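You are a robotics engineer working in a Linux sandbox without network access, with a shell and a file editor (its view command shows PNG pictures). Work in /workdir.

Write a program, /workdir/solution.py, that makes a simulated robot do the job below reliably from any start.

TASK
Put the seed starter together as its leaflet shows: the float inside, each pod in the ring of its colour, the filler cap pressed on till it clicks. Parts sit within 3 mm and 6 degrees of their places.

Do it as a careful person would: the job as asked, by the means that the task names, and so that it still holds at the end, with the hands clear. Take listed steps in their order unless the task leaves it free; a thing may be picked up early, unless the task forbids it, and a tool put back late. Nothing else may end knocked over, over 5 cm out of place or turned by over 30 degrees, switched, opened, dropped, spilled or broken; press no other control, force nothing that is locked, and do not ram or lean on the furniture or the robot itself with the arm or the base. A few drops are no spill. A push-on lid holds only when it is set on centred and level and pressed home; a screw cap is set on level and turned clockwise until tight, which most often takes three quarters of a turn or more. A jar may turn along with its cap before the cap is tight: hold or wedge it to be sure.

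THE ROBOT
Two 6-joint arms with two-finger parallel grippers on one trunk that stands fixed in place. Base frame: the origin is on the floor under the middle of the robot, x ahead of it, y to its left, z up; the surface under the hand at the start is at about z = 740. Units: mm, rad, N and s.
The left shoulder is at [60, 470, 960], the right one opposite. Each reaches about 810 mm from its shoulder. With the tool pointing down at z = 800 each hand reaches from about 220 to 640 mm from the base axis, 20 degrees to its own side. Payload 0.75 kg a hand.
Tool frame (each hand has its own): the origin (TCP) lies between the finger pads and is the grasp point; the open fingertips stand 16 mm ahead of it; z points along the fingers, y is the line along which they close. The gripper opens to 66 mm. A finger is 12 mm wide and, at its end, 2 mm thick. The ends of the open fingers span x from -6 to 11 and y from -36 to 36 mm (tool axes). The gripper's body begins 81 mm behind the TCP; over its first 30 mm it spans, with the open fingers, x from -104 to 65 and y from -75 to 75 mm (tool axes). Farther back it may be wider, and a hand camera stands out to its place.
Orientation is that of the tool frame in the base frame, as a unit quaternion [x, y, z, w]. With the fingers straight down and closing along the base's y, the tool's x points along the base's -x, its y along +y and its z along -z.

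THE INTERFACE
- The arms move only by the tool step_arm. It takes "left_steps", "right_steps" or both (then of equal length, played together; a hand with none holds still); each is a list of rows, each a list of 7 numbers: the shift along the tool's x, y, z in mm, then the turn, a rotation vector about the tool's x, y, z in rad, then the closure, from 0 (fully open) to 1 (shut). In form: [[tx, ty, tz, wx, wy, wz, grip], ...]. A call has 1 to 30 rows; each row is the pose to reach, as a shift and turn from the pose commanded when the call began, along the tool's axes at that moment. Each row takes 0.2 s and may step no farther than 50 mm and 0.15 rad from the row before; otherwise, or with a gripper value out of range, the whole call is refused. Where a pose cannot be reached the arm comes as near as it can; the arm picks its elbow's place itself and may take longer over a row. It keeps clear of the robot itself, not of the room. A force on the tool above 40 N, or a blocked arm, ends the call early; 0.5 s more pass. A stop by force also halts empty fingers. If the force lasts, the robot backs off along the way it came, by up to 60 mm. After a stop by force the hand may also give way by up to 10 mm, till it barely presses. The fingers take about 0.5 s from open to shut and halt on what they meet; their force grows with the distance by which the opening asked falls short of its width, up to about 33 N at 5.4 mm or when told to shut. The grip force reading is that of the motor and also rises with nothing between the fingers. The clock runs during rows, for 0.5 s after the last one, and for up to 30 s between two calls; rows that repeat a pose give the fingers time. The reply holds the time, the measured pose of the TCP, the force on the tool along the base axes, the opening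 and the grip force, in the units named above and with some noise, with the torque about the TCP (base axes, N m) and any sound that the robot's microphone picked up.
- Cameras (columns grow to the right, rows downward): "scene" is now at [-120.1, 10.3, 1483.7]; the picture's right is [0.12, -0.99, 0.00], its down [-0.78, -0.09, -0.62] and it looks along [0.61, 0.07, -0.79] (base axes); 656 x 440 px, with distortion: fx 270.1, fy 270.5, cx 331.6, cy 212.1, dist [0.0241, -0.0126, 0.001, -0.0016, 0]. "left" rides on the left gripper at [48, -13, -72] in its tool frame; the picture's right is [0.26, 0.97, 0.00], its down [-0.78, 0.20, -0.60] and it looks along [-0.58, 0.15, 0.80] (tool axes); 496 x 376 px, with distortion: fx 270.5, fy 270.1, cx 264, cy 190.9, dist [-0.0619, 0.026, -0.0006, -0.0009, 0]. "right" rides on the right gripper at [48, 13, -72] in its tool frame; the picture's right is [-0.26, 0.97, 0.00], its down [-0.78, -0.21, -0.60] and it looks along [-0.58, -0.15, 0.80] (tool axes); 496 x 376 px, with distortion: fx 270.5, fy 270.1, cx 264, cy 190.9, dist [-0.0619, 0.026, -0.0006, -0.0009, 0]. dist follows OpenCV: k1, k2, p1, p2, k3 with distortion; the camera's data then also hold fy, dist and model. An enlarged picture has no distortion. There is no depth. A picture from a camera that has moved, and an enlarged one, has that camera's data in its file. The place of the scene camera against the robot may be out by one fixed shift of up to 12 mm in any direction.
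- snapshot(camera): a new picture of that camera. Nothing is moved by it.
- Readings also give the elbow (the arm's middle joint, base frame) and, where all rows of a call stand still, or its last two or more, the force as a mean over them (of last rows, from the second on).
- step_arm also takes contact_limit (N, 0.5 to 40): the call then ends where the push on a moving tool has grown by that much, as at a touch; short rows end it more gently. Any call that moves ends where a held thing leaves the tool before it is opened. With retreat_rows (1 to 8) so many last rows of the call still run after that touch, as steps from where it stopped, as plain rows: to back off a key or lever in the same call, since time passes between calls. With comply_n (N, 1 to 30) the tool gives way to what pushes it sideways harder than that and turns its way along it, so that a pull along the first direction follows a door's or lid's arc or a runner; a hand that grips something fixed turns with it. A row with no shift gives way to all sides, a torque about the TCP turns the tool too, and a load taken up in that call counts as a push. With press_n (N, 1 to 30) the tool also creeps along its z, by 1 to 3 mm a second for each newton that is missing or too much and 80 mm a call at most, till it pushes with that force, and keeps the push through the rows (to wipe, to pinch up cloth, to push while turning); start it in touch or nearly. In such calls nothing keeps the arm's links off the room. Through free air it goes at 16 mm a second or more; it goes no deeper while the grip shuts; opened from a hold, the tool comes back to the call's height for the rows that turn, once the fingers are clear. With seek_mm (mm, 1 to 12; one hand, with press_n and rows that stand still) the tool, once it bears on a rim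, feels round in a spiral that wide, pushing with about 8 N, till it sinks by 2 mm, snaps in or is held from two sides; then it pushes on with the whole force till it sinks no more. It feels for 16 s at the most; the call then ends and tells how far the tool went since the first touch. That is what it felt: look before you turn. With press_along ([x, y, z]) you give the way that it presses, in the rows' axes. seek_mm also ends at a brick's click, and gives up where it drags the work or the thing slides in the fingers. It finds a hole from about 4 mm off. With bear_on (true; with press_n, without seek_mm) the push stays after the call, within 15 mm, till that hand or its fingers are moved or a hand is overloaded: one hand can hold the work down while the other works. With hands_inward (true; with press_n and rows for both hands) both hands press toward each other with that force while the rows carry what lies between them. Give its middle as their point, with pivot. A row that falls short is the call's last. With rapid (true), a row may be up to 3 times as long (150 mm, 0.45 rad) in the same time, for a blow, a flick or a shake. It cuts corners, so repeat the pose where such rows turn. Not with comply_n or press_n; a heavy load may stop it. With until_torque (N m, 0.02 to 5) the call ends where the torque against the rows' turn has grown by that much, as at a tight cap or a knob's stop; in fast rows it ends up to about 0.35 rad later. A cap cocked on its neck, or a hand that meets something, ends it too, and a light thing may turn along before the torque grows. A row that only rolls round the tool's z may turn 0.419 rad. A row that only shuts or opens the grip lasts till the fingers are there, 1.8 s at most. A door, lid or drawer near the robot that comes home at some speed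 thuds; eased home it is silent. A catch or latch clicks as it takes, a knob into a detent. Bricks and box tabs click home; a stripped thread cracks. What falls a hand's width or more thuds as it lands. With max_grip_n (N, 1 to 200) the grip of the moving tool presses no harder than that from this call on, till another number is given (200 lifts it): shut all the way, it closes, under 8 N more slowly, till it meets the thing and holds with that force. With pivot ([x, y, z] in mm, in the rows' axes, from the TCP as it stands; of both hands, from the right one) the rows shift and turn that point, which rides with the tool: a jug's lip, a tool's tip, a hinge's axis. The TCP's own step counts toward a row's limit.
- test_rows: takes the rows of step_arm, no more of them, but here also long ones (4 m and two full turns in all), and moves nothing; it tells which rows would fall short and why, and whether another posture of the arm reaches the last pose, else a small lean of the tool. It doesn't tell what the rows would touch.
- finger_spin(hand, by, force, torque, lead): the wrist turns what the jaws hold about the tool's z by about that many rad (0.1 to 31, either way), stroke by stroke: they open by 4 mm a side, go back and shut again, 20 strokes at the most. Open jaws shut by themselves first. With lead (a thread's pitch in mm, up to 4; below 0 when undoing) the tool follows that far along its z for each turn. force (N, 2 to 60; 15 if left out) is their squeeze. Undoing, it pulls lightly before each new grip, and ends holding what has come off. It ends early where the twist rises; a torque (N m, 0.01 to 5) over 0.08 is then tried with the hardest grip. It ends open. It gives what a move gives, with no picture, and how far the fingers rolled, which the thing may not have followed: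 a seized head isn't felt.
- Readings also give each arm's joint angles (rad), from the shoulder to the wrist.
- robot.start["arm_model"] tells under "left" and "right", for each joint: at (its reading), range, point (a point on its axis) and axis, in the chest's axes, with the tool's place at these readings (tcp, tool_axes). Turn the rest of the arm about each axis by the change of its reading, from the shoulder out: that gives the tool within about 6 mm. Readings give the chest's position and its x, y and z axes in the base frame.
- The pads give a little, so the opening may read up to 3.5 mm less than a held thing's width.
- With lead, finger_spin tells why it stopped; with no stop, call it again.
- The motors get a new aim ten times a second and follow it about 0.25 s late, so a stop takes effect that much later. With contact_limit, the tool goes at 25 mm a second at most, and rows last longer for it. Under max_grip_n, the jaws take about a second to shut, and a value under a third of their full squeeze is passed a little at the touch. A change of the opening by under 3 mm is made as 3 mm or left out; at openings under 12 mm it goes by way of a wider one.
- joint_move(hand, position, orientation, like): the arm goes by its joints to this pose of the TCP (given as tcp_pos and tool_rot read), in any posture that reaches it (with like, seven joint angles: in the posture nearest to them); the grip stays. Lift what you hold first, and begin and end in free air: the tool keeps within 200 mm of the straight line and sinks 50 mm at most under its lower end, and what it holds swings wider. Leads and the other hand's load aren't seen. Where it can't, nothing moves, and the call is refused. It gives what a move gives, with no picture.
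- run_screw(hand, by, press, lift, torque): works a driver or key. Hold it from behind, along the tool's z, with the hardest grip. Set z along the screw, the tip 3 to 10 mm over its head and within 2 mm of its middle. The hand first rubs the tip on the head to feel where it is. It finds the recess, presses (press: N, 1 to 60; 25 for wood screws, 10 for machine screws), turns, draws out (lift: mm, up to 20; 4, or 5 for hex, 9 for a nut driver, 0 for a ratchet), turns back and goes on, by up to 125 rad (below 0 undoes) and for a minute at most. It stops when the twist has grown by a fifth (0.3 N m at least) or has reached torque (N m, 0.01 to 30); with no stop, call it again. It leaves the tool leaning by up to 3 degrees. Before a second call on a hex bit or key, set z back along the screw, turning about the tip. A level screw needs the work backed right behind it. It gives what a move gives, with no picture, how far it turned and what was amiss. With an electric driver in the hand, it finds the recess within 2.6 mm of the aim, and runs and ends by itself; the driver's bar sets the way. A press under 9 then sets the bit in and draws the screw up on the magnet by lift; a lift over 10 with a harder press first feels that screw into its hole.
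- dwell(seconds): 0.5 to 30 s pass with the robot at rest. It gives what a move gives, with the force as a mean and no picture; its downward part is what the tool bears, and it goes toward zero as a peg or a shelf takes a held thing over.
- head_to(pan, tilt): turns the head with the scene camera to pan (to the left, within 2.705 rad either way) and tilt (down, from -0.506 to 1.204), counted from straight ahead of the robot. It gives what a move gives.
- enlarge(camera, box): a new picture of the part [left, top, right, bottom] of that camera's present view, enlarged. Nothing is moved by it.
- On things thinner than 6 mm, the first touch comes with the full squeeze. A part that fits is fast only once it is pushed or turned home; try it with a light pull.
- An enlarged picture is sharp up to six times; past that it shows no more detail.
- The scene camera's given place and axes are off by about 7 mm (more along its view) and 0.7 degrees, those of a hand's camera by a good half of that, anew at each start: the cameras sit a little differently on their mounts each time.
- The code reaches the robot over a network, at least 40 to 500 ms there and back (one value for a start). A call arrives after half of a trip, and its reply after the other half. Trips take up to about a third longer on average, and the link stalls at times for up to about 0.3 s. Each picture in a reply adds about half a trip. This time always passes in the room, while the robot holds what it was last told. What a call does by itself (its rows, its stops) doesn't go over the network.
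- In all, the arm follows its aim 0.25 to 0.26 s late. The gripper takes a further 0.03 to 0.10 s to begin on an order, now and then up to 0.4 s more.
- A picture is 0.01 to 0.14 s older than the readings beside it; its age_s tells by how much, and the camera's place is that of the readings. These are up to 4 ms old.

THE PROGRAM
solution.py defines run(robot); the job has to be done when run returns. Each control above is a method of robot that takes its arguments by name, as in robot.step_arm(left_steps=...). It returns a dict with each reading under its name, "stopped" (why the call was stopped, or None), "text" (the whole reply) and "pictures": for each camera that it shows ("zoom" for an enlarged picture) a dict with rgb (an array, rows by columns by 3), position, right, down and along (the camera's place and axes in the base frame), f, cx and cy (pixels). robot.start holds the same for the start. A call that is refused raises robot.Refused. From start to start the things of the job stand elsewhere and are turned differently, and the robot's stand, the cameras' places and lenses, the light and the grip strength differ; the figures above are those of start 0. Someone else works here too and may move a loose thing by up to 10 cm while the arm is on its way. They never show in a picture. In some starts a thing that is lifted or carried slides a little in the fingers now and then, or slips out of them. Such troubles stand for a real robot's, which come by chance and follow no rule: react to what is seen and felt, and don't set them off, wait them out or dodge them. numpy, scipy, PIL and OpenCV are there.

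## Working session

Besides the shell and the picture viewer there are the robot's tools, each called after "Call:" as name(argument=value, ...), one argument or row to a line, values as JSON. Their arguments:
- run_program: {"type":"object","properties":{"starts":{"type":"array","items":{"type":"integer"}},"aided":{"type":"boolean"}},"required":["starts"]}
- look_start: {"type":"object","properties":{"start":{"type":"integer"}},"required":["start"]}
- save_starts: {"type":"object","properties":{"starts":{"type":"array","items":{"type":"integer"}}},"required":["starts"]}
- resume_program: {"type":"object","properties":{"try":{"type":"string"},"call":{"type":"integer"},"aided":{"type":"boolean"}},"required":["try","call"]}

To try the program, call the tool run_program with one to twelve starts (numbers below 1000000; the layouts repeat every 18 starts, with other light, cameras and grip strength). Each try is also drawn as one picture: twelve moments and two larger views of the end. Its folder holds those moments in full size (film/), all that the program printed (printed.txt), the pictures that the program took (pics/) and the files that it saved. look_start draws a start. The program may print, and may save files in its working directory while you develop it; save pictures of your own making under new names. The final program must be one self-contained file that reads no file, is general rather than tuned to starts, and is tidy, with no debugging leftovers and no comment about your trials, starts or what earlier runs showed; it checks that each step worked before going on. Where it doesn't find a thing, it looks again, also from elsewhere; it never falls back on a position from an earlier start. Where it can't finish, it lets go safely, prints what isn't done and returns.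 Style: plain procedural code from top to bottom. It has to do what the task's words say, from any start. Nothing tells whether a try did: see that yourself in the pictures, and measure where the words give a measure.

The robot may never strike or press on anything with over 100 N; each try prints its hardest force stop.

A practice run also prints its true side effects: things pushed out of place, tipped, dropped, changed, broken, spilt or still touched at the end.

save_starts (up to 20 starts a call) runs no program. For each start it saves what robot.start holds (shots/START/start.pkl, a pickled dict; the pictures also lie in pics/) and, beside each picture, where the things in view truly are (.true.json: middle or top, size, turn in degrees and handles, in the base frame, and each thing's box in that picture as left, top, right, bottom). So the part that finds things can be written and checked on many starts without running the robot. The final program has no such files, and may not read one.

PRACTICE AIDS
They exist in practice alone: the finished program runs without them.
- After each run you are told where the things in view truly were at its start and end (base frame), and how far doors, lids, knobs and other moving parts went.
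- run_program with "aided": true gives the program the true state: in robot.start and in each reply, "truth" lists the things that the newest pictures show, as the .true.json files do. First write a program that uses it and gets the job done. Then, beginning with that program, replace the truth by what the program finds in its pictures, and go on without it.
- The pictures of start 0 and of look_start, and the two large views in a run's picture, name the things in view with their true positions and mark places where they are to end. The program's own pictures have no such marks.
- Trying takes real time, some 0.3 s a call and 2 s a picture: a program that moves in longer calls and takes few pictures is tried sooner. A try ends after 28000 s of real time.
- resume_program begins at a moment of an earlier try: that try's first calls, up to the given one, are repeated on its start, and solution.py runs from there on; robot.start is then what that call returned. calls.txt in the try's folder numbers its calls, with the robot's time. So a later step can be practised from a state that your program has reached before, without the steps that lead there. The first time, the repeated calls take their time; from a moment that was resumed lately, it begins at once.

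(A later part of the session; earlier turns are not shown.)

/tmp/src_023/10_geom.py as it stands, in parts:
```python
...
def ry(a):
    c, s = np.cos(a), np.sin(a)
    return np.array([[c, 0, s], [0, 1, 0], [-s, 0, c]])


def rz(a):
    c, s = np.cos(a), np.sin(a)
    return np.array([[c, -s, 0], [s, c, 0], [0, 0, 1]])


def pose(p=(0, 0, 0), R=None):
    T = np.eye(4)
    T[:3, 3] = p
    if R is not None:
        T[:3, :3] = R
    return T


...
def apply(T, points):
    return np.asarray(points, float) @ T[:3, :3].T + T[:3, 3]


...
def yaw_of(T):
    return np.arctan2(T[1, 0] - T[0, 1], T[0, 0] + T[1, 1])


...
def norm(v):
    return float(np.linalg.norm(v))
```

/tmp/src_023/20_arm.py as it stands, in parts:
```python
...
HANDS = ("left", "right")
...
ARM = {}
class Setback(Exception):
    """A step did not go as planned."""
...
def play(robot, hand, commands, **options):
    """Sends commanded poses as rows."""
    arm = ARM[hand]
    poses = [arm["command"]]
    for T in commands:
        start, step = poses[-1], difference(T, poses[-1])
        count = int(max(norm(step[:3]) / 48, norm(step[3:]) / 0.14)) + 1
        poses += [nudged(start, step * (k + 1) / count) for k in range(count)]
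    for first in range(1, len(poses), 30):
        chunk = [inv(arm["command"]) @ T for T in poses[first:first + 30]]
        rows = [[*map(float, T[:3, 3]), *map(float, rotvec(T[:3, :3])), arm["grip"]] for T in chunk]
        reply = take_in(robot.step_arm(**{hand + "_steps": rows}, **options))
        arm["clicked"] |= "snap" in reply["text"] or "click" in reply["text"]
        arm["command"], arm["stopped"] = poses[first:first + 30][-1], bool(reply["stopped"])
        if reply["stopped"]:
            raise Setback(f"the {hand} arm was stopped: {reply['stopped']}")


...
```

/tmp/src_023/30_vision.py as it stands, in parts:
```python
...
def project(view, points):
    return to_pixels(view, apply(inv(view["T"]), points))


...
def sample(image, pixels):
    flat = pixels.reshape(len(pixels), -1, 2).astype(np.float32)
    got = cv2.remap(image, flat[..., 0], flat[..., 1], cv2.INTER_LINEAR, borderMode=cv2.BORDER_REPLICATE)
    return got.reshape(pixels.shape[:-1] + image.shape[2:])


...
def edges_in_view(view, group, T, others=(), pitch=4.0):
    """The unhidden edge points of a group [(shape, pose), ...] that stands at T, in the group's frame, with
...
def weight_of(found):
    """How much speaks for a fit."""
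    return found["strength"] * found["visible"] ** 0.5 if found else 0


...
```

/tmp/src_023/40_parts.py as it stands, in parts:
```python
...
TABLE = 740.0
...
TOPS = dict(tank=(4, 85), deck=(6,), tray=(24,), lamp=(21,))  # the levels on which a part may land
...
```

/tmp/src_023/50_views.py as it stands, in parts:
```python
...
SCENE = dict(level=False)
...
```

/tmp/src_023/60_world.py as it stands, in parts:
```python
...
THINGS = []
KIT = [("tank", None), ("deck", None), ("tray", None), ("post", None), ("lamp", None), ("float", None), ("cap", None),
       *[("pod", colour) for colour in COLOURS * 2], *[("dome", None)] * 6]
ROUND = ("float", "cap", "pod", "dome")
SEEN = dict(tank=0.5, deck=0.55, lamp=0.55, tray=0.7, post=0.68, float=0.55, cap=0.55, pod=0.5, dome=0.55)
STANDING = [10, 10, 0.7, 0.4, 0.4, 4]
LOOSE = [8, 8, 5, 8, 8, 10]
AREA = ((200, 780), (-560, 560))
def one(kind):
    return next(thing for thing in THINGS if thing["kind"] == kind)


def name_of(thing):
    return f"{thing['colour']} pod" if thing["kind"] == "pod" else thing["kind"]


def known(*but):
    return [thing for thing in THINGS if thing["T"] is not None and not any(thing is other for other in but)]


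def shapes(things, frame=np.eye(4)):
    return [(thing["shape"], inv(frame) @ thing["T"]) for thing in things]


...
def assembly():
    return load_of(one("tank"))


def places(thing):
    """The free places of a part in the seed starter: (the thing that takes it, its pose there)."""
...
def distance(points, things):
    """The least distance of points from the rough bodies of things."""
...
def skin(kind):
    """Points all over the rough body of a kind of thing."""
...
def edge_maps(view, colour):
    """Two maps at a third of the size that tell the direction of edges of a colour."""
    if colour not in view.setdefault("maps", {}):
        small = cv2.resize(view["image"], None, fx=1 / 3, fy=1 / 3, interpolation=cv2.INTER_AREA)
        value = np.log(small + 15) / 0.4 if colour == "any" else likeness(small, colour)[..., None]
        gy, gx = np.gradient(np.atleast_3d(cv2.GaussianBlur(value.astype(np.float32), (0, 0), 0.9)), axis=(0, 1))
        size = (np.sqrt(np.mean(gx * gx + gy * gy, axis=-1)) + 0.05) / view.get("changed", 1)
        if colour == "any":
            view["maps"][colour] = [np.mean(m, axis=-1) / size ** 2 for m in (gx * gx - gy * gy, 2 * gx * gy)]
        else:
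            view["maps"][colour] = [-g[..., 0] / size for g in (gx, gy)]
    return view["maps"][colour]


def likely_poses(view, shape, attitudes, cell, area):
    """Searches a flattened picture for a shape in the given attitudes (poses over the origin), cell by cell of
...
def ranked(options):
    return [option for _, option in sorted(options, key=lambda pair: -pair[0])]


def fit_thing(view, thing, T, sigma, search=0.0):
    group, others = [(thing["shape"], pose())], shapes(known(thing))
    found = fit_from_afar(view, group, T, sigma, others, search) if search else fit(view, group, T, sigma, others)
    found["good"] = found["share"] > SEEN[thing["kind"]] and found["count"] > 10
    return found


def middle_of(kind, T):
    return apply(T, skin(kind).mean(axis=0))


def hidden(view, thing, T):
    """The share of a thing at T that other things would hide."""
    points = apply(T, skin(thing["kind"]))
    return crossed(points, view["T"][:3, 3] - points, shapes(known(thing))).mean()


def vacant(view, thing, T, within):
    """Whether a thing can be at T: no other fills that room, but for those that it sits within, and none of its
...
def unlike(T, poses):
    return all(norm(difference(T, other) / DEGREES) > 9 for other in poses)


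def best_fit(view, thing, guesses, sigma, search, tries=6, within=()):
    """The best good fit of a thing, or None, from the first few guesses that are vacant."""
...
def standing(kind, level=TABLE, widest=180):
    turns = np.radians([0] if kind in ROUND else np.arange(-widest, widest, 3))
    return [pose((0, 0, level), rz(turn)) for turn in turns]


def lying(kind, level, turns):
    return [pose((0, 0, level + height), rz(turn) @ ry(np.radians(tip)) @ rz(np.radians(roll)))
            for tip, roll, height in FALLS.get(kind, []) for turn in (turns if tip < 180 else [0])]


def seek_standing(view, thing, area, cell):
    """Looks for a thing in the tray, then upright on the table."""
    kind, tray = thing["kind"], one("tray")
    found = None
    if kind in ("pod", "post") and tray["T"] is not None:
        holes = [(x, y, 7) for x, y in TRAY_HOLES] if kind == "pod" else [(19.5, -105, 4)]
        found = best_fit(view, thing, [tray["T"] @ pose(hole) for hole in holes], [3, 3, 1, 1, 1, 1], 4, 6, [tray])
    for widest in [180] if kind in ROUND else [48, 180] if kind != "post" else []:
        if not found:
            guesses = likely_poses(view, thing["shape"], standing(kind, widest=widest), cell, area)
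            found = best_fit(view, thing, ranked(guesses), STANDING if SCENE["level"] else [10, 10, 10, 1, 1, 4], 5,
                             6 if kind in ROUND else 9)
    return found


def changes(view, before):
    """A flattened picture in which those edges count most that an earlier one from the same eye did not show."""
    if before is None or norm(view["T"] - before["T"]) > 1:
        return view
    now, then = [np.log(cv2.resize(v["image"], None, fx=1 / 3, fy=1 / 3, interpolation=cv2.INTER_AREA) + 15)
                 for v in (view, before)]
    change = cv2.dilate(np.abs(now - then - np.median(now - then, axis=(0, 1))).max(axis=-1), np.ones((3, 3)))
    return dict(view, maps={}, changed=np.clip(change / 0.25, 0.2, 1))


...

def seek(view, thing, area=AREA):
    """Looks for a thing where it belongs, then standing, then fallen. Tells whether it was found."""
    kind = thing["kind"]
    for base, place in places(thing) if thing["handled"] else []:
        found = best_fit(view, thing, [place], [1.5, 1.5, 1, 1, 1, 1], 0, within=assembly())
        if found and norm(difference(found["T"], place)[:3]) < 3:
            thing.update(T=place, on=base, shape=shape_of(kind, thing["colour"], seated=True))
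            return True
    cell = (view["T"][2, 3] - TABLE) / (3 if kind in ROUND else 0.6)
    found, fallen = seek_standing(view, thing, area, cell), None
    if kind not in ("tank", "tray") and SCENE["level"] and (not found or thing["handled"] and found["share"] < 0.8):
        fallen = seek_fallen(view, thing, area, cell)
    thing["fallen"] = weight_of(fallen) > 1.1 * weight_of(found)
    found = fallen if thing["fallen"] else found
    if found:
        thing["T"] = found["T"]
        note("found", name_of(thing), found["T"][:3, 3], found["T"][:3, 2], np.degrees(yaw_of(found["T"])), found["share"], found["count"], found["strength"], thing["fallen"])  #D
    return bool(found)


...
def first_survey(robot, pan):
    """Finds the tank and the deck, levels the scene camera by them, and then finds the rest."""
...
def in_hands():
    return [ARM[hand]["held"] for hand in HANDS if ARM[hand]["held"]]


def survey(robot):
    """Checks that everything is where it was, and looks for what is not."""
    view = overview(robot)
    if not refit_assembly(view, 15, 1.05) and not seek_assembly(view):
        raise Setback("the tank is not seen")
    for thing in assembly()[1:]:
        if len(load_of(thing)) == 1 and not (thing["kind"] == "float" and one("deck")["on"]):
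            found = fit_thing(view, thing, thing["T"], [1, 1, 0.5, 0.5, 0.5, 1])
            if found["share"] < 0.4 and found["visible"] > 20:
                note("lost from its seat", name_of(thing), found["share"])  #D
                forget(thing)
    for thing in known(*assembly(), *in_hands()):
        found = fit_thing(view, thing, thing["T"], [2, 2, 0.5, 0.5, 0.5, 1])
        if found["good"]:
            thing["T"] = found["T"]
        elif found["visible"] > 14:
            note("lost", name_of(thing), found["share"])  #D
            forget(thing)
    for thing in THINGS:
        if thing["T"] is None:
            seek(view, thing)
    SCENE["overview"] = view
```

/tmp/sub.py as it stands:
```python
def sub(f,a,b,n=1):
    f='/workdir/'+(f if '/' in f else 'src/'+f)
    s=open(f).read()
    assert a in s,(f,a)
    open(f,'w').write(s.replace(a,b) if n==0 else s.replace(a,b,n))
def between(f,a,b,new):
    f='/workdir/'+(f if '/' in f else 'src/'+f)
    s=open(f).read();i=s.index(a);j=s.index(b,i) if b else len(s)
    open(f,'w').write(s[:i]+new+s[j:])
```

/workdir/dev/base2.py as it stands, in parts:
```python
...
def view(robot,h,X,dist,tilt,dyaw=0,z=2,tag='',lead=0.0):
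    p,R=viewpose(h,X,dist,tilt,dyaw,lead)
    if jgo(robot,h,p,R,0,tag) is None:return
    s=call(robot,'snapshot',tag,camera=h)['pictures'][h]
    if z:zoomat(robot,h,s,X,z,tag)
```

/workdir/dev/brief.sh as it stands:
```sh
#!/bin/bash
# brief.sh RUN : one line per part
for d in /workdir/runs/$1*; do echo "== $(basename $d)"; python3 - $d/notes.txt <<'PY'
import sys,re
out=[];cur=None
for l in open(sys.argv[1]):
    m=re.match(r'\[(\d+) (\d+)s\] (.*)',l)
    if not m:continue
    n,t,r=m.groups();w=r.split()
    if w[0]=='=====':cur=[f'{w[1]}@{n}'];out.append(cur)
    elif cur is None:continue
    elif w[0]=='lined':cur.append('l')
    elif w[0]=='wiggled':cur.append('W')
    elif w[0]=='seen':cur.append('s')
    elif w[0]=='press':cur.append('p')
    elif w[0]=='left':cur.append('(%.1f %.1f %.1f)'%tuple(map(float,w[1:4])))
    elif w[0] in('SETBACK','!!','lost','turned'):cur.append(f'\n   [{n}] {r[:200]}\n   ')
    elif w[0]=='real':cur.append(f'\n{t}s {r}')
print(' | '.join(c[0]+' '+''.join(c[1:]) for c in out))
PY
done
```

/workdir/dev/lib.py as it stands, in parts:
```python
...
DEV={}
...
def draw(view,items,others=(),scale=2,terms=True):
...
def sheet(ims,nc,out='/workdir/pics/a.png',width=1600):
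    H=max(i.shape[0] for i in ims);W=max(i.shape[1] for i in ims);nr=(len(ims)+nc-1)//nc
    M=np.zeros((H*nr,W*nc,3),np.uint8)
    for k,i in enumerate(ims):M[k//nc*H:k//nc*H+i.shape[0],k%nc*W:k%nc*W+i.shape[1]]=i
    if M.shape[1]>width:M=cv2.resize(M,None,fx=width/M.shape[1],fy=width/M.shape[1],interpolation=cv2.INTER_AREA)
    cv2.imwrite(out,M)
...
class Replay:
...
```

```bash
cd /workdir; grep -l "out of reach" runs/02[123]*/notes.txt; dev/brief.sh 023_start47 | cut -c1-300 | head -12; awk -F'[][ ]' '$2>=290 && $2<=400' runs/023_start47/notes.txt | grep -E "assembly|found|lost|plan|SETBACK|=====|attitude|shut|travel|look_at" | grep -v "assembly.*False$" | cut -c1-200 | head -60
```

```text
runs/021_start30/notes.txt
runs/023_start41/notes.txt
runs/023_start43/notes.txt
== 023_start47
float@20 
   [53] lost tray 0.05
   
   [53] lost post 0.27
    | float@53 ls(1.2 0.6 0.6) | deck@85 lls(1.0 -0.0 0.5) | cap@125 ls
   [153] !! step_arm None (heard: snap)
   p(0.3 -0.1 0.5) | pod@164 ls(0.9 -0.4 0.7) | pod@203 ls(0.6 -0.8 0.2) | pod@234 
   [245] !! step_arm stopped in row 6 (right hand): the held thing left the tool; the commanded pose is now the measured one (stopped in row 6 (right hand): the held thing left the tool; the commanded pose is 
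   
   [245] SETBACK the right arm was stopped: stopped in row 6 (right hand): the held thing left the tool; the commanded pose is now the measured one
    | pod@254 ls(1.4 -0.4 0.6) | pod@285 ls(0.4 -0.7 0.3) | pod@316 ls(0.9 -0.8 0.2) | pod@347 
[291 462s] look_at red pod [-0.0 -0.1 -0.1 0.1 0.1 0.1] [0.2 -0.0 -0.3 0.2 0.2 0.0] ((0.72 209) (0.62 127))
[292 465s] shut red pod 42.90 13.00
[294 467s] travel right [272.1 53.8 914.3] height 962.93 spare 0 (26 23)
[309 487s] travel right [477.6 -474.0 1044.1] height 893.54 spare 0 (33 265)
[316 493s] ===== pod
[316 493s] plan yellow pod [670.4 -217.5 740.4] [359.3 -9.2 776.3] 6.57 right 0 30.00
[316 493s] travel right [637.8 -228.2 858.6] height 858.62 spare 0 (269 35)
[318 501s] look_at yellow pod [0.5 -0.2 -0.3 0.0 -0.2 -0.0] [-0.1 -0.2 0.1 0.3 -0.0 -0.0] ((0.79 164) (0.60 47))
[320 504s] look_at yellow pod [0.2 0.0 0.1 0.2 -0.1 0.0] [0.3 0.1 0.1 0.2 -0.2 0.0] ((0.85 205) (0.66 21))
[322 506s] look_at yellow pod [-0.0 -0.0 -0.0 -0.0 0.0 0.0] [-0.0 -0.0 0.0 0.0 -0.0 0.0] ((0.73 219) (0.00 0))
[323 509s] shut yellow pod 42.60 11.90
[325 511s] travel right [360.0 -10.5 912.3] height 927.15 spare 0 (32 23)
[340 531s] travel right [479.1 -475.0 1044.7] height 891.11 spare 0 (32 266)
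[347 539s] ===== pod
[347 539s] plan blue pod [681.9 -354.5 740.0] [274.9 -12.1 775.6] 7.69 right 0 25.00
[347 539s] travel right [654.4 -358.6 861.1] height 861.12 spare 0 (269 35)
[349 546s] look_at blue pod [-0.2 -0.0 -0.2 -0.0 0.1 -0.0] [-0.1 -0.0 0.0 0.0 -0.1 -0.0] ((0.80 156) (0.00 0))
[351 548s] look_at blue pod [0.1 0.1 0.0 0.0 -0.0 0.0] [0.0 -0.0 -0.0 -0.0 0.0 -0.0] ((0.79 183) (0.00 0))
[354 551s] look_at blue pod [0.0 0.0 0.0 0.0 -0.0 0.0] [0.0 -0.0 -0.0 -0.0 0.0 -0.0] ((0.72 204) (0.00 0))
[356 555s] shut blue pod 42.90 13.10
[358 557s] travel right [274.5 -12.0 914.6] height 962.67 spare 0 (35 22)
[359 561s] SETBACK the right arm was stopped: stopped in row 6 (right hand): the held thing left the tool; the commanded pose is now the measured one
[361 563s] travel right [479.3 -475.2 1044.0] height 957.37 spare 0 (197 265)
[368 566s] found blue pod [689.2 -340.2 764.9] [-0.4 -0.9 0.3] -105.51 0.76 51 0.49 True
[368 566s] ===== pod
[369 566s] attitude blue pod [683.0 -337.2 770.2] [-0.4 -0.9 0.3] 0.79 220
[369 566s] plan blue pod [683.0 -337.2 770.2] [274.9 -12.1 775.6] 6.97 right 0 30.00
[369 566s] travel right [645.2 -433.2 837.4] height 837.36 spare 0 (267 28)
[371 586s] attitude blue pod [682.8 -337.3 770.0] [-0.4 -0.9 0.3] 0.50 188
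[371 586s] look_at blue pod [0.1 1.4 -0.3 -0.3 0.0 0.3] [-0.1 1.5 -0.6 -0.5 0.1 0.4] ((0.50 94) (0.93 79))
[373 591s] attitude blue pod [693.4 -363.1 768.6] [-0.9 -0.2 0.2] 0.13 249
[373 591s] look_at blue pod [1.6 -0.1 -0.2 -0.1 -0.1 -0.1] [-7.7 4.2 3.1 -6.4 -2.3 -13.2] ((0.06 13) (0.97 37))
[373 591s] SETBACK the blue pod is not where it was
[373 591s] travel right [477.3 -476.5 1045.9] height 808.77 spare 0 (52 267)
[380 601s] found blue pod [655.3 -360.9 762.9] [-0.7 -0.7 0.3] -132.17 0.74 50 0.47 True
[380 601s] ===== pod
[381 601s] attitude blue pod [651.4 -359.3 766.6] [-0.7 -0.7 0.3] 0.79 219
[381 601s] plan blue pod [651.4 -359.3 766.6] [274.9 -12.1 775.6] 5.92 right 0 35.00
[381 601s] travel right [590.2 -438.0 836.6] height 836.58 spare 0 (260 35)
[384 623s] attitude blue pod [654.0 -354.0 769.0] [-0.6 -0.7 0.3] 0.38 190
[384 623s] look_at blue pod [-2.3 -1.6 1.0 -0.2 -0.1 -0.4] [0.3 3.7 3.5 0.3 0.7 2.7] ((0.39 74) (0.86 112))
[384 623s] SETBACK the blue pod is not where it was
[384 623s] travel right [478.9 -475.1 1044.3] height 835.75 spare 0 (72 265)
[392 635s] found blue pod [661.5 -361.0 761.7] [-0.6 -0.7 0.3] -128.77 0.76 48 0.47 True
[392 635s] ===== pod
[393 635s] attitude blue pod [657.5 -359.5 765.3] [-0.6 -0.7 0.3] 0.82 223
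[393 635s] plan blue pod [657.5 -359.5 765.3] [274.9 -12.1 775.6] 5.95 right 0 35.00
[393 635s] travel right [598.8 -439.6 835.7] height 835.71 spare 0 (261 35)
[395 655s] attitude blue pod [657.8 -353.9 768.8] [-0.6 -0.7 0.3] 0.42 188
[395 655s] look_at blue pod [-2.1 -2.0 2.0 -0.6 -0.3 -0.3] [-2.0 3.9 4.9 -0.1 0.9 1.8] ((0.42 80) (0.93 119))
[395 655s] SETBACK the blue pod is not where it was
[395 655s] travel right [478.9 -475.1 1044.3] height 835.37 spare 0 (73 265)
```

```bash
cd /workdir; for s in 42 27; do echo == $s; grep -E "found|lost|plan|SETBACK|attitude|shut|bearings|assembly.*True" runs/023_start$s/notes.txt | grep -v "dome\|pod" | cut -c1-180 | head -24; done; grep -n "out of reach" runs/023_start41/notes.txt | head -3 | cut -c1-200
```

```text
== 42
[18 16s] found tank [519.8 9.6 734.5] [-0.0 0.0 1.0] 0.58 0.85 504 0.62 False
[18 16s] found deck [441.1 344.8 732.1] [-0.0 0.0 1.0] -8.25 0.97 505 0.68 False
[20 16s] found tray [610.1 -6.7 740.0] [0.0 0.0 1.0] 0.48 0.80 43 0.49 False
[20 16s] found post [702.4 -169.2 746.6] [-0.3 0.9 0.2] 104.09 0.74 52 0.57 True
[20 16s] found lamp [631.5 372.8 739.8] [0.0 0.0 1.0] -7.72 0.95 226 0.75 False
[20 16s] found float [536.6 -285.8 740.0] [-0.0 0.0 1.0] 0.00 0.93 50 0.66 False
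[20 16s] found cap [527.3 -476.1 739.9] [0.0 -0.0 1.0] 0.02 0.87 27 0.57 False
[57 110s] plan tank [516.2 17.6 740.0] [310.0 14.0 740.0] 8.21 left 0 20.00
[67 129s] shut tank 9.80 30.30
[78 142s] assembly [-3.9 1.6 -0.3 0.1 0.1 -0.1] 0.22 0.72 3.42 True
[78 142s] lost tray 0.21
[78 142s] lost post 0.38
[78 142s] found tray [288.2 -0.7 740.4] [-0.0 -0.0 1.0] 2.01 0.85 119 0.57 False
[78 142s] found post [358.9 -26.7 838.7] [-0.1 1.0 0.1] -169.84 0.71 110 0.42 True
[78 142s] plan float [537.0 -286.1 740.0] [362.8 -75.6 749.1] 9.21 right 0 5.00
[88 180s] shut float 10.40 31.10
[121 222s] plan tank [319.8 23.1 740.1] [310.0 14.0 740.0] 9.60 left 0 0.00
[132 249s] shut tank 8.20 30.60
[143 260s] assembly [4.6 8.1 -0.1 0.0 -0.1 -0.2] 0.15 0.66 6.07 True
[143 260s] plan tank [318.7 22.8 741.6] [310.0 14.0 740.0] 9.60 left 0 0.00
[153 283s] shut tank 8.40 31.50
[164 293s] assembly [-3.9 6.1 -0.1 0.0 -0.0 -1.2] 0.15 0.55 3.82 True
[164 293s] lost post 0.44
[164 293s] found post [354.9 99.8 835.1] [0.0 -1.0 -0.0] -93.61 0.69 103 0.40 True
== 27
[18 13s] found tank [556.5 -0.8 732.8] [0.0 0.0 1.0] -0.89 0.87 501 0.62 False
[18 13s] found deck [482.4 334.3 731.9] [0.0 0.0 1.0] -2.38 0.86 432 0.58 False
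[20 13s] found tray [584.9 -22.7 740.7] [-0.0 0.0 1.0] -0.97 0.87 33 0.61 False
[20 13s] found post [642.4 436.4 751.3] [0.0 -1.0 -0.1] -102.78 0.69 86 0.51 True
[20 13s] found lamp [634.4 348.4 739.8] [0.0 0.0 1.0] -6.41 0.95 227 0.75 False
[20 13s] found float [500.4 -451.2 740.0] [-0.0 0.0 1.0] -0.01 1.00 47 0.70 False
[20 13s] found cap [442.2 -442.9 739.9] [0.0 -0.0 1.0] 0.01 0.91 29 0.59 False
[61 104s] plan tank [558.1 4.3 739.9] [310.0 14.0 740.0] 6.52 left 0 30.00
[69 121s] shut tank 9.80 33.10
[80 133s] assembly [-3.8 -3.2 0.1 -0.0 0.0 0.3] 0.18 0.78 4.51 True
[80 133s] lost tray 0.05
[80 133s] lost post 0.58
[80 133s] found tray [286.6 -6.4 740.6] [-0.0 -0.0 1.0] 1.60 0.90 124 0.59 False
[80 133s] found post [361.1 -31.7 832.1] [-0.1 1.0 0.1] 93.55 0.69 105 0.43 True
[80 133s] plan float [500.5 -451.4 740.0] [361.6 -80.9 746.0] 9.48 right 0 0.00
[87 159s] shut float 10.40 32.80
[113 196s] plan deck [484.6 339.6 740.4] [462.6 368.0 740.0] 9.60 left 0 0.00
[113 196s] plan deck [484.6 339.6 740.4] [382.6 368.0 740.0] 9.54 left 0 0.00
[113 196s] plan deck [484.6 339.6 740.4] [362.6 348.0 740.0] 9.28 left 0 0.00
[113 196s] SETBACK no deck can be taken to its place
[119 196s] lost post 0.68
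[119 196s] plan deck [484.6 339.6 740.3] [319.0 17.2 816.6] 9.14 left 0 10.00
[127 226s] shut deck 13.60 32.90
[145 247s] assembly [0.1 1.6 0.1 -0.0 0.0 0.1] 0.52 0.89 1.71 True
605:[580 850s] !! step_arm None (left hand out of reach, approached as far as the arm can: row 1 (row 1: joint 2 at its end (1 is at the shoulder); short by 14.0 mm and 0.052 rad))
```

```bash
cd /workdir; grep -E "found|lost|plan|SETBACK|attitude|locate|look_at|mount|level" runs/023_start45/notes.txt | grep -v "found dome\|found.* pod" | cut -c1-180 | head -50; for s in 35 44 46; do grep -E "found (tray|post|lamp)|lost" runs/023_start$s/notes.txt | cut -c1-120 | head; done
```

```text
[3 2s] mount left 0.97 0.77 [-0.2 -2.2 2.0 0.1 -0.3 0.5]
[5 6s] mount left 0.99 0.84 [-0.1 -2.4 2.1 0.2 -0.2 0.5]
[8 9s] mount right 0.99 0.80 [11.4 4.0 -12.6 0.1 -0.1 -0.2]
[10 13s] mount right 0.99 0.80 [10.5 3.7 -12.7 0.0 -0.1 -0.1]
[18 15s] found tank [558.5 16.8 737.0] [0.0 -0.0 1.0] -0.13 0.82 461 0.60 False
[18 15s] found deck [480.3 350.8 738.2] [0.0 0.0 1.0] -1.64 0.97 490 0.70 False
[20 15s] level [0.0 0.0 -0.2 -0.0 -0.2 0.0]
[20 15s] found tray [591.4 24.9 740.0] [-0.0 -0.0 1.0] -0.14 0.81 67 0.58 False
[20 15s] found post [627.8 282.9 748.1] [0.1 1.0 -0.0] 100.15 0.70 77 0.52 True
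[20 15s] found lamp [633.2 361.4 739.7] [0.0 0.0 1.0] -5.66 0.93 222 0.74 False
[20 15s] found float [510.2 -440.1 739.9] [-0.0 0.0 1.0] 0.01 0.96 45 0.65 False
[20 15s] found cap [451.8 -432.6 739.8] [0.0 -0.0 1.0] 0.01 0.80 25 0.53 False
[22 46s] locate 1 [9.0 3.1] [-3.1 -0.9 1.0 0.6 -0.2 0.5] 0.94 801
[24 48s] locate 1 [3.6 0.9] [-0.6 -1.4 -0.6 0.4 -0.2 0.2] 0.97 524
[26 53s] locate 8 [4.9 1.0] [0.6 -0.6 2.6 -0.1 0.4 0.4] 0.67 555
[29 63s] locate 8 [9.0 2.8] [-3.4 -0.5 3.6 2.2 2.0 -1.2] 0.57 674
[31 68s] locate 8 [5.9 1.7] [0.8 -0.5 0.2 -0.1 0.3 -1.3] 0.58 564
[33 72s] locate 8 [5.6 1.6] [-1.1 -0.2 -1.8 0.4 -0.5 1.4] 0.58 690
[35 77s] locate 8 [5.5 1.6] [0.8 -0.2 1.8 -0.2 0.7 -1.3] 0.56 558
[36 83s] SETBACK the right hand's camera does not show the things as it should
[42 83s] lost tray 0.60
[42 83s] found tray [620.8 -302.0 740.4] [0.0 0.0 1.0] -1.51 0.96 82 0.65 False
[44 90s] locate 8 [9.0 3.1] [7.4 -3.8 -2.1 3.0 1.7 -2.2] 0.74 437
[46 95s] locate 8 [4.3 0.9] [-10.3 1.9 4.1 0.5 -0.8 -0.0] 0.61 598
[48 100s] locate 8 [2.8 0.9] [-0.7 0.4 -0.6 0.3 -0.1 0.1] 0.72 429
[50 104s] locate 8 [4.1 0.8] [-10.2 2.0 4.6 0.4 -0.6 -0.1] 0.59 586
[51 110s] plan dome [405.2 -86.8 740.0] [380.0 -200.0 740.0] 9.42 right 0 0.00
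[53 118s] locate 1 [5.3 1.3] [-10.9 4.5 4.6 -0.5 -1.3 0.1] 0.87 161
[53 118s] look_at dome [0.2 -0.7 -0.3 0.2 0.6 0.0] [0.5 -0.7 -0.2 -0.6 -0.3 0.1] ((1.00 114) (0.73 42))
[55 120s] locate 1 [2.1 0.7] [1.1 -0.6 -0.2 -0.3 0.8 0.7] 0.97 183
[55 120s] look_at dome [-0.4 0.1 0.1 0.2 -0.2 -0.2] [-0.5 0.1 -0.1 -0.1 0.2 -0.0] ((0.98 164) (0.76 16))
[57 122s] locate 1 [1.7 0.5] [-0.5 -1.6 0.7 0.3 0.3 -0.5] 0.99 242
[57 122s] look_at dome [-0.2 0.1 -0.0 0.2 -0.1 -0.2] [-0.2 0.0 -0.1 -0.0 0.1 -0.0] ((0.99 223) (0.89 16))
[65 138s] locate 1 [4.0 1.0] [-4.9 7.5 0.8 -0.3 0.6 -0.1] 0.95 275
[76 149s] plan tank [561.5 16.3 740.0] [310.0 14.0 740.0] 6.74 left 0 30.00
[78 157s] locate 1 [4.0 1.0] [-1.1 -1.3 -1.6 -0.0 0.1 -0.2] 0.77 457
[78 157s] look_at tank [-0.4 0.4 -0.3 -0.0 0.1 0.1] [-0.5 0.4 -0.1 0.1 0.1 0.3] ((0.84 329) (0.64 125))
[80 159s] locate 8 [1.9 0.6] [-0.3 0.2 -0.1 -0.0 0.1 0.1] 0.74 403
[80 159s] look_at tank [-0.6 -0.4 -1.0 -0.1 0.2 0.1] [-0.2 0.2 -0.1 0.3 0.3 -0.3] ((0.79 311) (0.55 89))
[82 163s] locate 4 [1.5 0.5] [-0.4 0.4 0.2 0.3 0.0 -0.1] 0.75 413
[82 163s] look_at tank [-0.5 -0.1 -1.5 -0.2 0.5 0.0] [-0.6 1.0 -0.2 0.2 0.4 0.1] ((0.80 332) (0.52 63))
[95 181s] plan float [510.6 -440.4 739.9] [361.4 -81.7 746.2] 9.52 right 0 0.00
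[97 190s] locate 8 [3.8 1.0] [-2.4 9.3 5.2 -0.1 0.1 0.3] 0.90 134
[97 190s] look_at float [0.7 0.2 2.1 -0.2 0.1 -0.0] [0.7 0.0 0.3 0.1 0.0 0.0] ((0.91 69) (0.83 68))
[99 194s] locate 1 [2.2 0.7] [0.9 -1.2 -0.8 0.1 -0.1 -0.0] 0.87 216
[99 194s] look_at float [-0.0 0.1 -0.1 -0.0 0.2 -0.0] [-0.1 0.4 1.0 -0.1 0.3 -0.0] ((0.95 97) (0.84 123))
[101 196s] locate 1 [1.5 0.5] [0.2 -0.2 -0.9 0.0 0.0 -0.1] 0.91 264
[101 196s] look_at float [0.0 -0.0 -0.1 -0.0 0.2 -0.0] [0.0 0.0 -0.0 -0.1 0.1 -0.0] ((0.96 131) (0.84 130))
[108 212s] locate 1 [2.6 0.7] [-0.4 -0.1 -1.1 2.1 0.5 0.1] 0.81 144
[114 218s] locate 8 [1.7 0.5] [0.1 1.5 -1.9 0.2 -0.1 0.1] 0.77 94
[20 14s] found post [534.4 319.4 751.2] [0.2 1.0 -0.0] 177.83 0.75 79 0.57 True
[20 14s] found lamp [555.2 396.9 739.7] [0.0 0.0 1.0] -13.11 0.93 230 0.74 False
[57 96s] found tray [628.7 -315.8 740.4] [0.0 0.0 1.0] -0.36 0.97 81 0.63 False
[627 813s] lost post 0.65
[627 813s] found post [658.8 -422.1 746.3] [0.0 0.0 1.0] 5.41 0.69 76 0.38 False
[20 12s] found tray [640.3 -301.6 740.4] [0.0 0.0 1.0] 3.28 0.94 78 0.60 False
[20 12s] found post [666.4 -404.8 745.6] [0.0 0.0 1.0] 3.51 0.91 99 0.49 False
[20 12s] found lamp [638.5 387.5 739.6] [0.0 0.0 1.0] 11.52 0.97 227 0.75 False
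[20 13s] found tray [620.2 -304.7 740.6] [0.0 0.0 1.0] 2.01 0.94 79 0.56 False
[20 13s] found post [644.3 -408.4 746.0] [-0.0 0.0 1.0] 2.08 0.91 101 0.52 False
[20 13s] found lamp [649.5 351.0 739.8] [0.0 0.0 1.0] -3.41 0.94 224 0.73 False
```

```bash
cd /workdir; ls runs/023_start45 | head -20; ls runs/023_start45/pics | head -30 | tr '\n' ' '; cat dev/resurvey.py; sed -n 60,105p dev/lib.py; du -sh runs; df -h . | tail -1
```

```text
calls.txt
film
film.png
log.pkl
notes.txt
pics
printed.txt
solution.py
views.pkl
000_left.json 000_left.png 000_right.json 000_right.png 000_scene.json 000_scene.png 003_left.json 003_left.png 006_left.json 006_left.png 009_right.json 009_right.png 012_right.json 012_right.png 014_scene.json 014_scene.png 015_zoom.json 015_zoom.png 016_zoom.json 016_zoom.png 017_zoom.json 017_zoom.png 018_zoom.json 018_zoom.png 019_zoom.json 019_zoom.png 020_zoom.json 020_zoom.png 021_zoom.json 021_zoom.png # resurvey.py RUN CALL : replays the survey that ends at about this call with the present code, and draws it
exec(open('/workdir/dev/lib.py').read())
import time
def resurvey(run,call,lose=None):
    s=[s for s in looks(run) if s['call']<call-6][-1]
    r,hand,args=restore(run,s)
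    k=max(i for i in range(call) if all(r.L[j][0]=='enlarge' for j in range(i,min(i+6,len(r.L)))) and i+6<=len(r.L))
    if s['name']=='observe' and not ARM[hand]['held']:args[0]['on']=args[1]
    for h in HANDS:ARM[h]['held']=None
    k0=max(i for i in range(k-6) if all(r.L[j][0]=='enlarge' for j in range(i,i+6)))
    take_in([x[2] for x in r.L[:k0] if 'left_tcp_pos' in x[2]][-1]);r.i=k0;SCENE['overview']=overview(r)
    take_in([x[2] for x in r.L[:k] if 'left_tcp_pos' in x[2]][-1]);r.i=k
    if lose:args[0]['handled']=True;forget(args[0])
    t=time.time();survey(r);print('took',time.time()-t)
    r.i=k;return overview(r)
if __name__=='__main__':
    v=resurvey(sys.argv[1],int(sys.argv[2]),len(sys.argv)>3)
    print([(t['kind'],t['T'] is not None) for t in THINGS if not t['on']])
    sheet([draw(v,shapes(known()),scale=2)[500:1650,500:2500]],1,width=1600)
    c=im[a[1]:b[1],a[0]:b[0]];f=min(530/c.shape[1],440/c.shape[0])
    return cv2.resize(c,None,fx=f,fy=f,interpolation=cv2.INTER_AREA if f<1 else cv2.INTER_CUBIC)
import inspect
def defaults(f):return {k:v.default for k,v in inspect.signature(f).parameters.items()}
DEG=np.array([1,1,1,57.3,57.3,57.3])
def load_log(run):
    st,L=pickle.load(open(f'/workdir/runs/{run}/log.pkl','rb'))
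    F=[f for f in sorted(glob.glob(f'/workdir/runs/{run}/pics/*.png'),key=lambda f:int(f.split('/')[-1].split('_')[0]))]
    n=sum(len(x[2]['pictures']) for x in L);F=F[len(F)-n:]
    for x in L:
        for p in x[2]['pictures'].values():p['file']=F.pop(0)
    return st,L
def with_rgb(r):
    return dict(r,pictures={c:dict(p,rgb=cv2.imread(p['file'])[...,::-1].copy()) for c,p in r['pictures'].items()})
class Done(BaseException):pass
class Replay:
    class Refused(Exception):pass
    def __init__(s,run,stop=None):s.start,s.L=load_log(run);s.i=0;s.stop=stop
    def __getattr__(s,name):
        def call(**k):
            if s.i>=len(s.L) or s.i==s.stop:raise Done()
            n,a,r=s.L[s.i]
            if n!=name or a.get('camera')!=k.get('camera'):print('replay diverged at',s.i,n,name);raise Done()
            s.i+=1;return with_rgb(r)
        return call

def kept(run,call):
    """The view of a call, with the state that the program had then."""
    st,L=load_log(run);V=pickle.load(open(f'/workdir/runs/{run}/views.pkl','rb'))
    v=make_view(list(with_rgb(L[call][2])['pictures'].values())[0])
    if call not in V:return v,[]
    k=V[call];v['T']=k['T'];ARM.update({h:{**dict(errors=np.zeros(18),base=pose(),tip=pose(),how=dict(width=a.get('width'))),**a} for h,a in k['arm'].items()});cover_arms(v,k['hand'])
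    return v,[(t[3] if len(t)>3 else shape_of(t[0],t[1]),t[2]) for t in k['things']]
def looks(run):
    return [pickle.loads(x) for x in pickle.load(open(f'/workdir/runs/{run}/views.pkl','rb'))['looks']]
_LOGS={}
def restore(run,s):
    """Sets the program's state to what it was before a look; gives a robot that replays from there."""
    import copy;s=copy.deepcopy(s)
    THINGS[:]=[dict({**dict(handled=False,fallen=False,last=MIDDLE,searches=0,before=None,disproved=[]),**t},shape=shape_of(*t['shape'][0],**t['shape'][1])) for t in s['things']]
    for t in THINGS:t['on']=None if t['on'] is None else THINGS[t['on']]
    for h,a in s['arm'].items():ARM[h]=dict(a,held=None if a['held'] is None else THINGS[a['held']],goal=a['goal'] and (THINGS[a['goal'][0]],a['goal'][1]))
    SCENE.update(s['scene']);SCENE['whole']['image']=np.zeros(SCENE['whole']['image'],np.float32)
    if run not in _LOGS:_LOGS[run]=Replay(run)
    r=_LOGS[run];r.i=s['call'];DEV['log']=r.L
    return r,s['hand'],[THINGS[i] for i in s['args']]
5.1G	runs
/dev/vda        252G  6.6G   75G   9% /
```

```bash
cd /workdir; python3 - <<'E'
exec(open('/tmp/sub.py').read())
sub('20_arm.py','''        arm["command"], arm["stopped"] = poses[first:first + 30][-1], bool(reply["stopped"])
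        if reply["stopped"]:
            raise Setback(f"the {hand} arm was stopped: {reply['stopped']}")
''','''        arm["command"] = poses[first:first + 30][-1]
        arm["stopped"] = reply["stopped"] or "out of reach" in reply["text"] and "a pose is out of reach"
        if arm["stopped"]:
            raise Setback(f"the {hand} arm was stopped: {arm['stopped']}")
''')
sub('60_world.py','''KIT = [("tank", None), ("deck", None), ("tray", None), ("post", None), ("lamp", None), ("float", None), ("cap", None),''',
'''KIT = [("tank", None), ("deck", None), ("lamp", None), ("tray", None), ("post", None), ("float", None), ("cap", None),''')
sub('60_world.py','''            guesses = likely_poses(view, thing["shape"], standing(kind, widest=widest), cell, area)
            found = best_fit(view, thing, ranked(guesses), STANDING if SCENE["level"] else [10, 10, 10, 1, 1, 4], 5,
                             6 if kind in ROUND else 9)
''','''            guesses = ranked(likely_poses(view, thing["shape"], standing(kind, widest=widest), cell, area))
            guesses = (T for T in guesses if distance(apply(T, [(0, 0, 2)]), known(thing)) > 0)
            found = best_fit(view, thing, guesses, STANDING if SCENE["level"] else [10, 10, 10, 1, 1, 4], 5,
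                             6 if kind in ROUND else 9)
''')
between('60_world.py','def changes(','def seek(view','''def news_in(view, before):
    """A map, at a third of the size, of how new the edges of a flattened picture are: little where they belong to
    known things, or where an earlier picture from the same eye showed them."""
    now, then = [np.log(cv2.resize(v["image"], None, fx=1 / 3, fy=1 / 3, interpolation=cv2.INTER_AREA) + 15)
                 for v in (view, before)]
    change = cv2.dilate(np.abs(now - then - np.median(now - then, axis=(0, 1))).max(axis=-1), np.ones((3, 3)))
    news = np.clip(change / 0.25, 0.2, 1) if norm(view["T"] - before["T"]) < 1 else np.ones_like(change)
    for pixel in project(view, edges_in_view(view, shapes(known()), pose(), pitch=2)[0]):
        cv2.circle(news, tuple(map(round, (pixel - 1) / 3)), 1, 0.2, -1)
    return news


def seek_fallen(view, thing, area, cell):
    """Looks for a part in any way that it may have come to rest: on the table, on other things, or askew at
    its seat."""
    kind, grounds, guesses = thing["kind"], [(TABLE, area)], []
    for other in known(thing, *in_hands()):
        corners = apply(other["T"], skin(other["kind"]))
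        grounds += [(other["T"][2, 3] + top, np.c_[corners.min(axis=0), corners.max(axis=0)][:2])
                    for top in TOPS.get(other["kind"], ())]
    weighted = dict(view, maps={}, news=news_in(view, thing["before"]))
    turns = np.radians(np.arange(0, 360, 10 if kind in ROUND else 4))
    for level, area in grounds:
        guesses += likely_poses(weighted, thing["shape"], standing(kind, level) + lying(kind, level, turns), cell, area)
    results = [best_fit(weighted, thing, ranked(guesses), LOOSE, 5, 20)]
    for base, place in places(thing):
        if norm(place[:3, 3] - thing["last"]) < 60:
            askew = [place @ pose(R=rz(turn)) @ pose((aside, 0, 4), ry(tilt)) @ pose(R=rz(-turn))
                     for turn in np.arange(0, 6.2, 0.78) for aside, tilt in ((5, -0.2), (16, 0.4))]
            results.append(best_fit(view, thing, askew, LOOSE, 5, 16, assembly()))
    found = max(results, key=weight_of)
    if found and hidden(view, thing, found["T"]) > 0.4:
        thing["last"] = middle_of(kind, found["T"])
        return None
    return found if found and found["count"] > 18 else None


''')
sub('60_world.py','''view.get("changed", 1)''','''view.get("news", 1)''')
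sub('60_world.py','''    found["good"] = found["share"] > SEEN[thing["kind"]] and found["count"] > 10
''','''    found["good"] = found["share"] > SEEN[thing["kind"]] and found["count"] > 10
    if found["good"] and "news" in view:
        pixels = project(view, apply(found["T"], edges_in_view(view, group, found["T"], others)[0]))
        found["good"] = len(pixels) > 10 and sample(view["news"], (pixels[:, None] - 1) / 3).mean() > 0.5
''')
sub('60_world.py','''    if kind not in ("tank", "tray") and SCENE["level"] and (not found or thing["handled"] and found["share"] < 0.8):''',
'''    if kind not in ("tank", "tray") and thing["before"] and (not found or thing["handled"] and found["share"] < 0.8):''')
sub('60_world.py','''        elif found["visible"] > 14:''','''        elif found["visible"] > 14 and found["share"] < 0.85 * SEEN[thing["kind"]]:''')
E
cat > dev/firsts.py <<'E'
# firsts.py RUN... : replays the first survey with the present code
exec(open('/workdir/dev/lib.py').read())
import time
def note(*a):pass
for run in sys.argv[1:]:
    r=Replay(run);DEV['log']=r.L;ARM.clear();SCENE.clear();SCENE['level']=False
    k=[i for i,x in enumerate(r.L) if x[0]=='head_to'][0]
    for hand in HANDS:ARM[hand]=dict(errors=np.zeros(18),base=pose(),tip=pose(),shift=np.zeros(3),twist=np.eye(3),held=None)
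    r.i=k;t=time.time()
    try:first_survey(r,0)
    except Exception as e:print(run,repr(e));continue
    tray=one('tray')['T']
    print(run,'%.0fs'%(time.time()-t),'missing',[name_of(t) for t in THINGS if t['T'] is None],'tray',None if tray is None else tray[:2,3].round(),
      'pods z',[round(t['T'][2,3]) for t in known() if t['kind'] in('pod','post')],'domes',sorted(tuple(t['T'][:2,3].round().astype(int).tolist()) for t in known() if t['kind']=='dome')[::5],
      [(k,one(k)['T'][:2,3].round().astype(int).tolist()) for k in ('float','cap','lamp') if one(k)['T'] is not None],flush=True)
E
A=$(ls runs | grep -E "^02[123]"); (timeout 570 python3 dev/firsts.py $(echo "$A" | awk 'NR%2') > /tmp/o1 2>&1 & timeout 570 python3 dev/firsts.py $(echo "$A" | awk 'NR%2==0') > /tmp/o2 2>&1; wait); sort /tmp/o1 /tmp/o2
```

```text
021_start22 7s missing [] tray [ 620. -328.] pods z [745, 747, 747, 747, 747, 747, 747] domes [(380, -197), (508, -183)] [('float', [521, -433]), ('cap', [372, -449]), ('lamp', [660, 378])]
021_start26 7s missing [] tray [ 634. -308.] pods z [745, 747, 747, 748, 747, 747, 747] domes [(348, -309), (514, -255)] [('float', [518, -443]), ('cap', [370, -434]), ('lamp', [634, 381])]
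021_start27 9s missing [] tray [ 614. -315.] pods z [745, 747, 747, 747, 747, 747, 747] domes [(328, -270), (491, -347)] [('float', [501, -451]), ('cap', [442, -443]), ('lamp', [635, 348])]
021_start28 6s missing [] tray [ 627. -310.] pods z [745, 747, 747, 748, 747, 747, 748] domes [(356, -273), (520, -267)] [('float', [442, -346]), ('cap', [508, -464]), ('lamp', [653, 345])]
021_start29 7s missing [] tray [ 629. -304.] pods z [745, 747, 747, 747, 747, 747, 747] domes [(375, -266), (516, -171)] [('float', [378, -404]), ('cap', [477, -415]), ('lamp', [552, 328])]
021_start30 9s missing [] tray [ 638. -306.] pods z [745, 747, 747, 747, 747, 747, 748] domes [(335, -206), (526, -290)] [('float', [536, -362]), ('cap', [436, -428]), ('lamp', [666, 353])]
022_start31 7s missing [] tray [ 633. -332.] pods z [745, 747, 747, 747, 747, 747, 747] domes [(326, -278), (523, -258)] [('float', [443, -361]), ('cap', [343, -395]), ('lamp', [651, 369])]
022_start32 6s missing [] tray [ 643. -269.] pods z [745, 747, 747, 747, 747, 747, 748] domes [(334, -308), (508, -254)] [('float', [542, -366]), ('cap', [510, -459]), ('lamp', [589, 373])]
022_start33 8s missing [] tray [ 637. -334.] pods z [745, 747, 747, 748, 747, 747, 748] domes [(386, -223), (519, -183)] [('float', [506, -438]), ('cap', [345, -413]), ('lamp', [653, 381])]
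022_start34 8s missing [] tray [ 630. -325.] pods z [745, 747, 747, 748, 747, 747, 748] domes [(332, -320), (510, -269)] [('float', [422, -363]), ('cap', [414, -424]), ('lamp', [621, 361])]
022_start35 7s missing [] tray [ 629. -316.] pods z [745, 747, 747, 748, 747, 747, 748] domes [(343, -60), (517, -247)] [('float', [506, -448]), ('cap', [346, -388]), ('lamp', [555, 397])]
022_start36 7s missing [] tray [ 628. -257.] pods z [746, 747, 747, 747, 748, 747, 748] domes [(421, -203), (518, -338)] [('float', [513, -430]), ('cap', [339, -342]), ('lamp', [607, 369])]
022_start37 6s missing [] tray [ 630. -328.] pods z [745, 747, 747, 748, 747, 747, 747] domes [(332, -242), (514, -274)] [('float', [508, -464]), ('cap', [334, -396]), ('lamp', [552, 320])]
022_start38 9s missing [] tray [ 642. -286.] pods z [745, 747, 747, 747, 747, 747, 747] domes [(350, -253), (536, -356)] [('float', [460, -362]), ('cap', [479, -476]), ('lamp', [638, 384])]
022_start39 8s missing [] tray [ 642. -294.] pods z [746, 747, 747, 748, 748, 747, 748] domes [(338, -77), (515, -336)] [('float', [516, -431]), ('cap', [317, -281]), ('lamp', [637, 342])]
022_start40 10s missing [] tray [ 634. -320.] pods z [745, 747, 747, 748, 747, 747, 748] domes [(392, -192), (521, -177)] [('float', [536, -427]), ('cap', [386, -443]), ('lamp', [668, 387])]
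022_start41 11s missing ['post'] tray [410. -33.] pods z [740, 740, 740, 740, 740, 740] domes [(334, -337), (525, -267)] [('float', [492, -343]), ('cap', [424, -426]), ('lamp', [693, 340])]
022_start42 11s missing ['post'] tray [763.  67.] pods z [740, 740, 740, 740, 740, 740] domes [(340, -96), (524, -358)] [('float', [536, -286]), ('cap', [527, -476]), ('lamp', [631, 373])]
023_start27 6s missing [] tray [ 613. -315.] pods z [745, 747, 747, 747, 747, 747, 747] domes [(328, -270), (490, -347)] [('float', [500, -451]), ('cap', [442, -443]), ('lamp', [634, 348])]
023_start35 6s missing [] tray [ 629. -316.] pods z [745, 747, 747, 748, 747, 747, 747] domes [(343, -59), (517, -247)] [('float', [506, -448]), ('cap', [346, -388]), ('lamp', [555, 397])]
023_start40 11s missing [] tray [ 634. -320.] pods z [745, 747, 747, 747, 747, 747, 748] domes [(392, -192), (521, -177)] [('float', [536, -427]), ('cap', [386, -443]), ('lamp', [668, 387])]
023_start41 10s missing ['post'] tray [748.  61.] pods z [740, 740, 740, 740, 740, 740] domes [(334, -337), (526, -267)] [('float', [492, -343]), ('cap', [424, -426]), ('lamp', [694, 340])]
023_start42 13s missing ['post'] tray [764.  67.] pods z [740, 740, 740, 740, 740, 740] domes [(340, -96), (524, -358)] [('float', [537, -286]), ('cap', [527, -476]), ('lamp', [631, 373])]
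023_start43 9s missing [] tray [ 628. -301.] pods z [745, 747, 747, 748, 747, 747, 747] domes [(327, -134), (512, -345)] [('float', [505, -440]), ('cap', [437, -441]), ('lamp', [684, 402])]
023_start44 8s missing [] tray [ 640. -302.] pods z [746, 747, 747, 748, 747, 747, 748] domes [(353, -303), (520, -249)] [('float', [524, -437]), ('cap', [376, -428]), ('lamp', [639, 387])]
023_start45 9s missing [] tray [ 621. -302.] pods z [745, 747, 747, 747, 747, 747, 747] domes [(335, -261), (499, -336)] [('float', [510, -440]), ('cap', [452, -433]), ('lamp', [633, 361])]
023_start46 6s missing [] tray [ 620. -305.] pods z [746, 747, 747, 748, 747, 747, 748] domes [(349, -267), (514, -261)] [('float', [434, -340]), ('cap', [500, -459]), ('lamp', [649, 351])]
023_start47 10s missing [] tray [ 636. -313.] pods z [745, 747, 747, 748, 747, 747, 747] domes [(383, -271), (525, -179)] [('float', [384, -409]), ('cap', [483, -422]), ('lamp', [568, 320])]
```

```bash
cd /workdir; cat > /tmp/t11.py <<'E'
exec(open('/workdir/dev/lib.py').read())
def note(*a):pass
run=sys.argv[1]
r=Replay(run);DEV['log']=r.L
k=[i for i,x in enumerate(r.L) if x[0]=='head_to'][0]
for hand in HANDS:ARM[hand]=dict(errors=np.zeros(18),base=pose(),tip=pose(),shift=np.zeros(3),twist=np.eye(3),held=None)
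r.i=k;first_survey(r,0);view=SCENE['overview']
for t in THINGS[3:]:t['T']=None
th=one('tray')
G=sorted(likely_poses(view,th['shape'],standing('tray',widest=48),(view["T"][2, 3] - TABLE)/0.6,AREA),key=lambda g:-g[0]);tried=[]
for s,T in G:
    if len(tried)<16 and distance(apply(T, [(0, 0, 2)]), known(th)) > 0 and unlike(T,tried) and vacant(view,th,T,()):
        tried.append(T);f=fit_thing(view,th,T,STANDING,5)
        print(round(s,2),T[:3,3].round(),round(np.degrees(yaw_of(T))),f['T'][:3,3].round(),round(f['share'],2),f['count'],round(weight_of(f),2))
sheet([draw(view,shapes(known()),scale=2)[200:1650,500:2500]],1,width=1400)
E
python3 /tmp/t11.py 023_start42; python3 /tmp/t11.py 023_start41
```

```text
5.65 [637.  -9. 740.] 0 [639.  -8. 740.] 0.58 40 2.32
5.46 [276. 437. 740.] 0 [278. 443. 740.] 0.53 78 4.6
5.3 [610.  -9. 740.] 0 [610.  -7. 740.] 0.8 43 3.61
4.96 [ 273. -410.  740.] 0 [ 273. -406.  740.] 0.55 80 4.77
4.9 [766.  70. 740.] 0 [764.  67. 740.] 0.73 58 5.11
4.88 [637. -38. 740.] 0 [640. -38. 740.] 0.52 38 2.01
4.82 [ 616. -276.  740.] -3 [ 616. -276.  740.] 0.77 65 3.74
4.7 [754. -35. 740.] 0 [755. -33. 740.] 0.63 45 3.67
4.59 [642.  44. 740.] -3 [643.  40. 740.] 0.49 29 1.27
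4.58 [276. 305. 740.] -3 [277. 304. 740.] 0.51 81 3.67
4.53 [276. 279. 740.] -3 [277. 280. 740.] 0.54 86 3.76
4.53 [757.  70. 740.] 3 [760.  69. 740.] 0.5 39 2.83
4.34 [657. 355. 740.] -9 [659. 354. 740.] 0.62 51 4.02
4.34 [273. 232. 740.] 0 [277. 232. 740.] 0.53 87 3.7
4.29 [220. 220. 740.] 0 [220. 221. 740.] 0.17 19 0.52
4.26 [276. 331. 740.] -3 [277. 327. 740.] 0.48 74 3.5
5.41 [399.  12. 740.] 12 [403.   6. 740.] 0.67 54 3.38
5.3 [625.   9. 740.] 0 [621.  10. 740.] 0.39 22 1.15
5.2 [405. -18. 740.] 12 [406. -12. 740.] 0.72 59 3.84
5.18 [408. -32. 740.] 9 [410. -34. 740.] 0.71 63 3.89
5.07 [ 622. -305.  740.] 3 [ 621. -310.  740.] 0.56 46 2.49
5.01 [ 599. -305.  740.] 3 [ 605. -313.  740.] 0.7 60 3.69
4.84 [751.  62. 740.] 0 [748.  61. 740.] 0.73 57 4.49
4.7 [ 270. -393.  740.] 0 [ 270. -399.  740.] 0.54 80 4.66
4.67 [739. -73. 740.] 0 [741. -70. 740.] 0.29 23 1.54
4.65 [625. -70. 740.] 0 [623. -76. 740.] 0.46 31 2.01
4.56 [631.   0. 740.] 6 [626.   2. 740.] 0.39 24 1.26
4.51 [ 244. -393.  740.] 3 [ 241. -399.  740.] 0.52 79 4.96
4.49 [625. -50. 740.] 0 [624. -53. 740.] 0.58 42 2.23
4.36 [279. 446. 740.] 0 [273. 449. 740.] 0.51 70 4.32
4.34 [417. -76. 740.] 12 [416. -76. 740.] 0.71 96 3.83
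4.29 [739. -38. 740.] 0 [749. -39. 740.] 0.73 57 4.44
```

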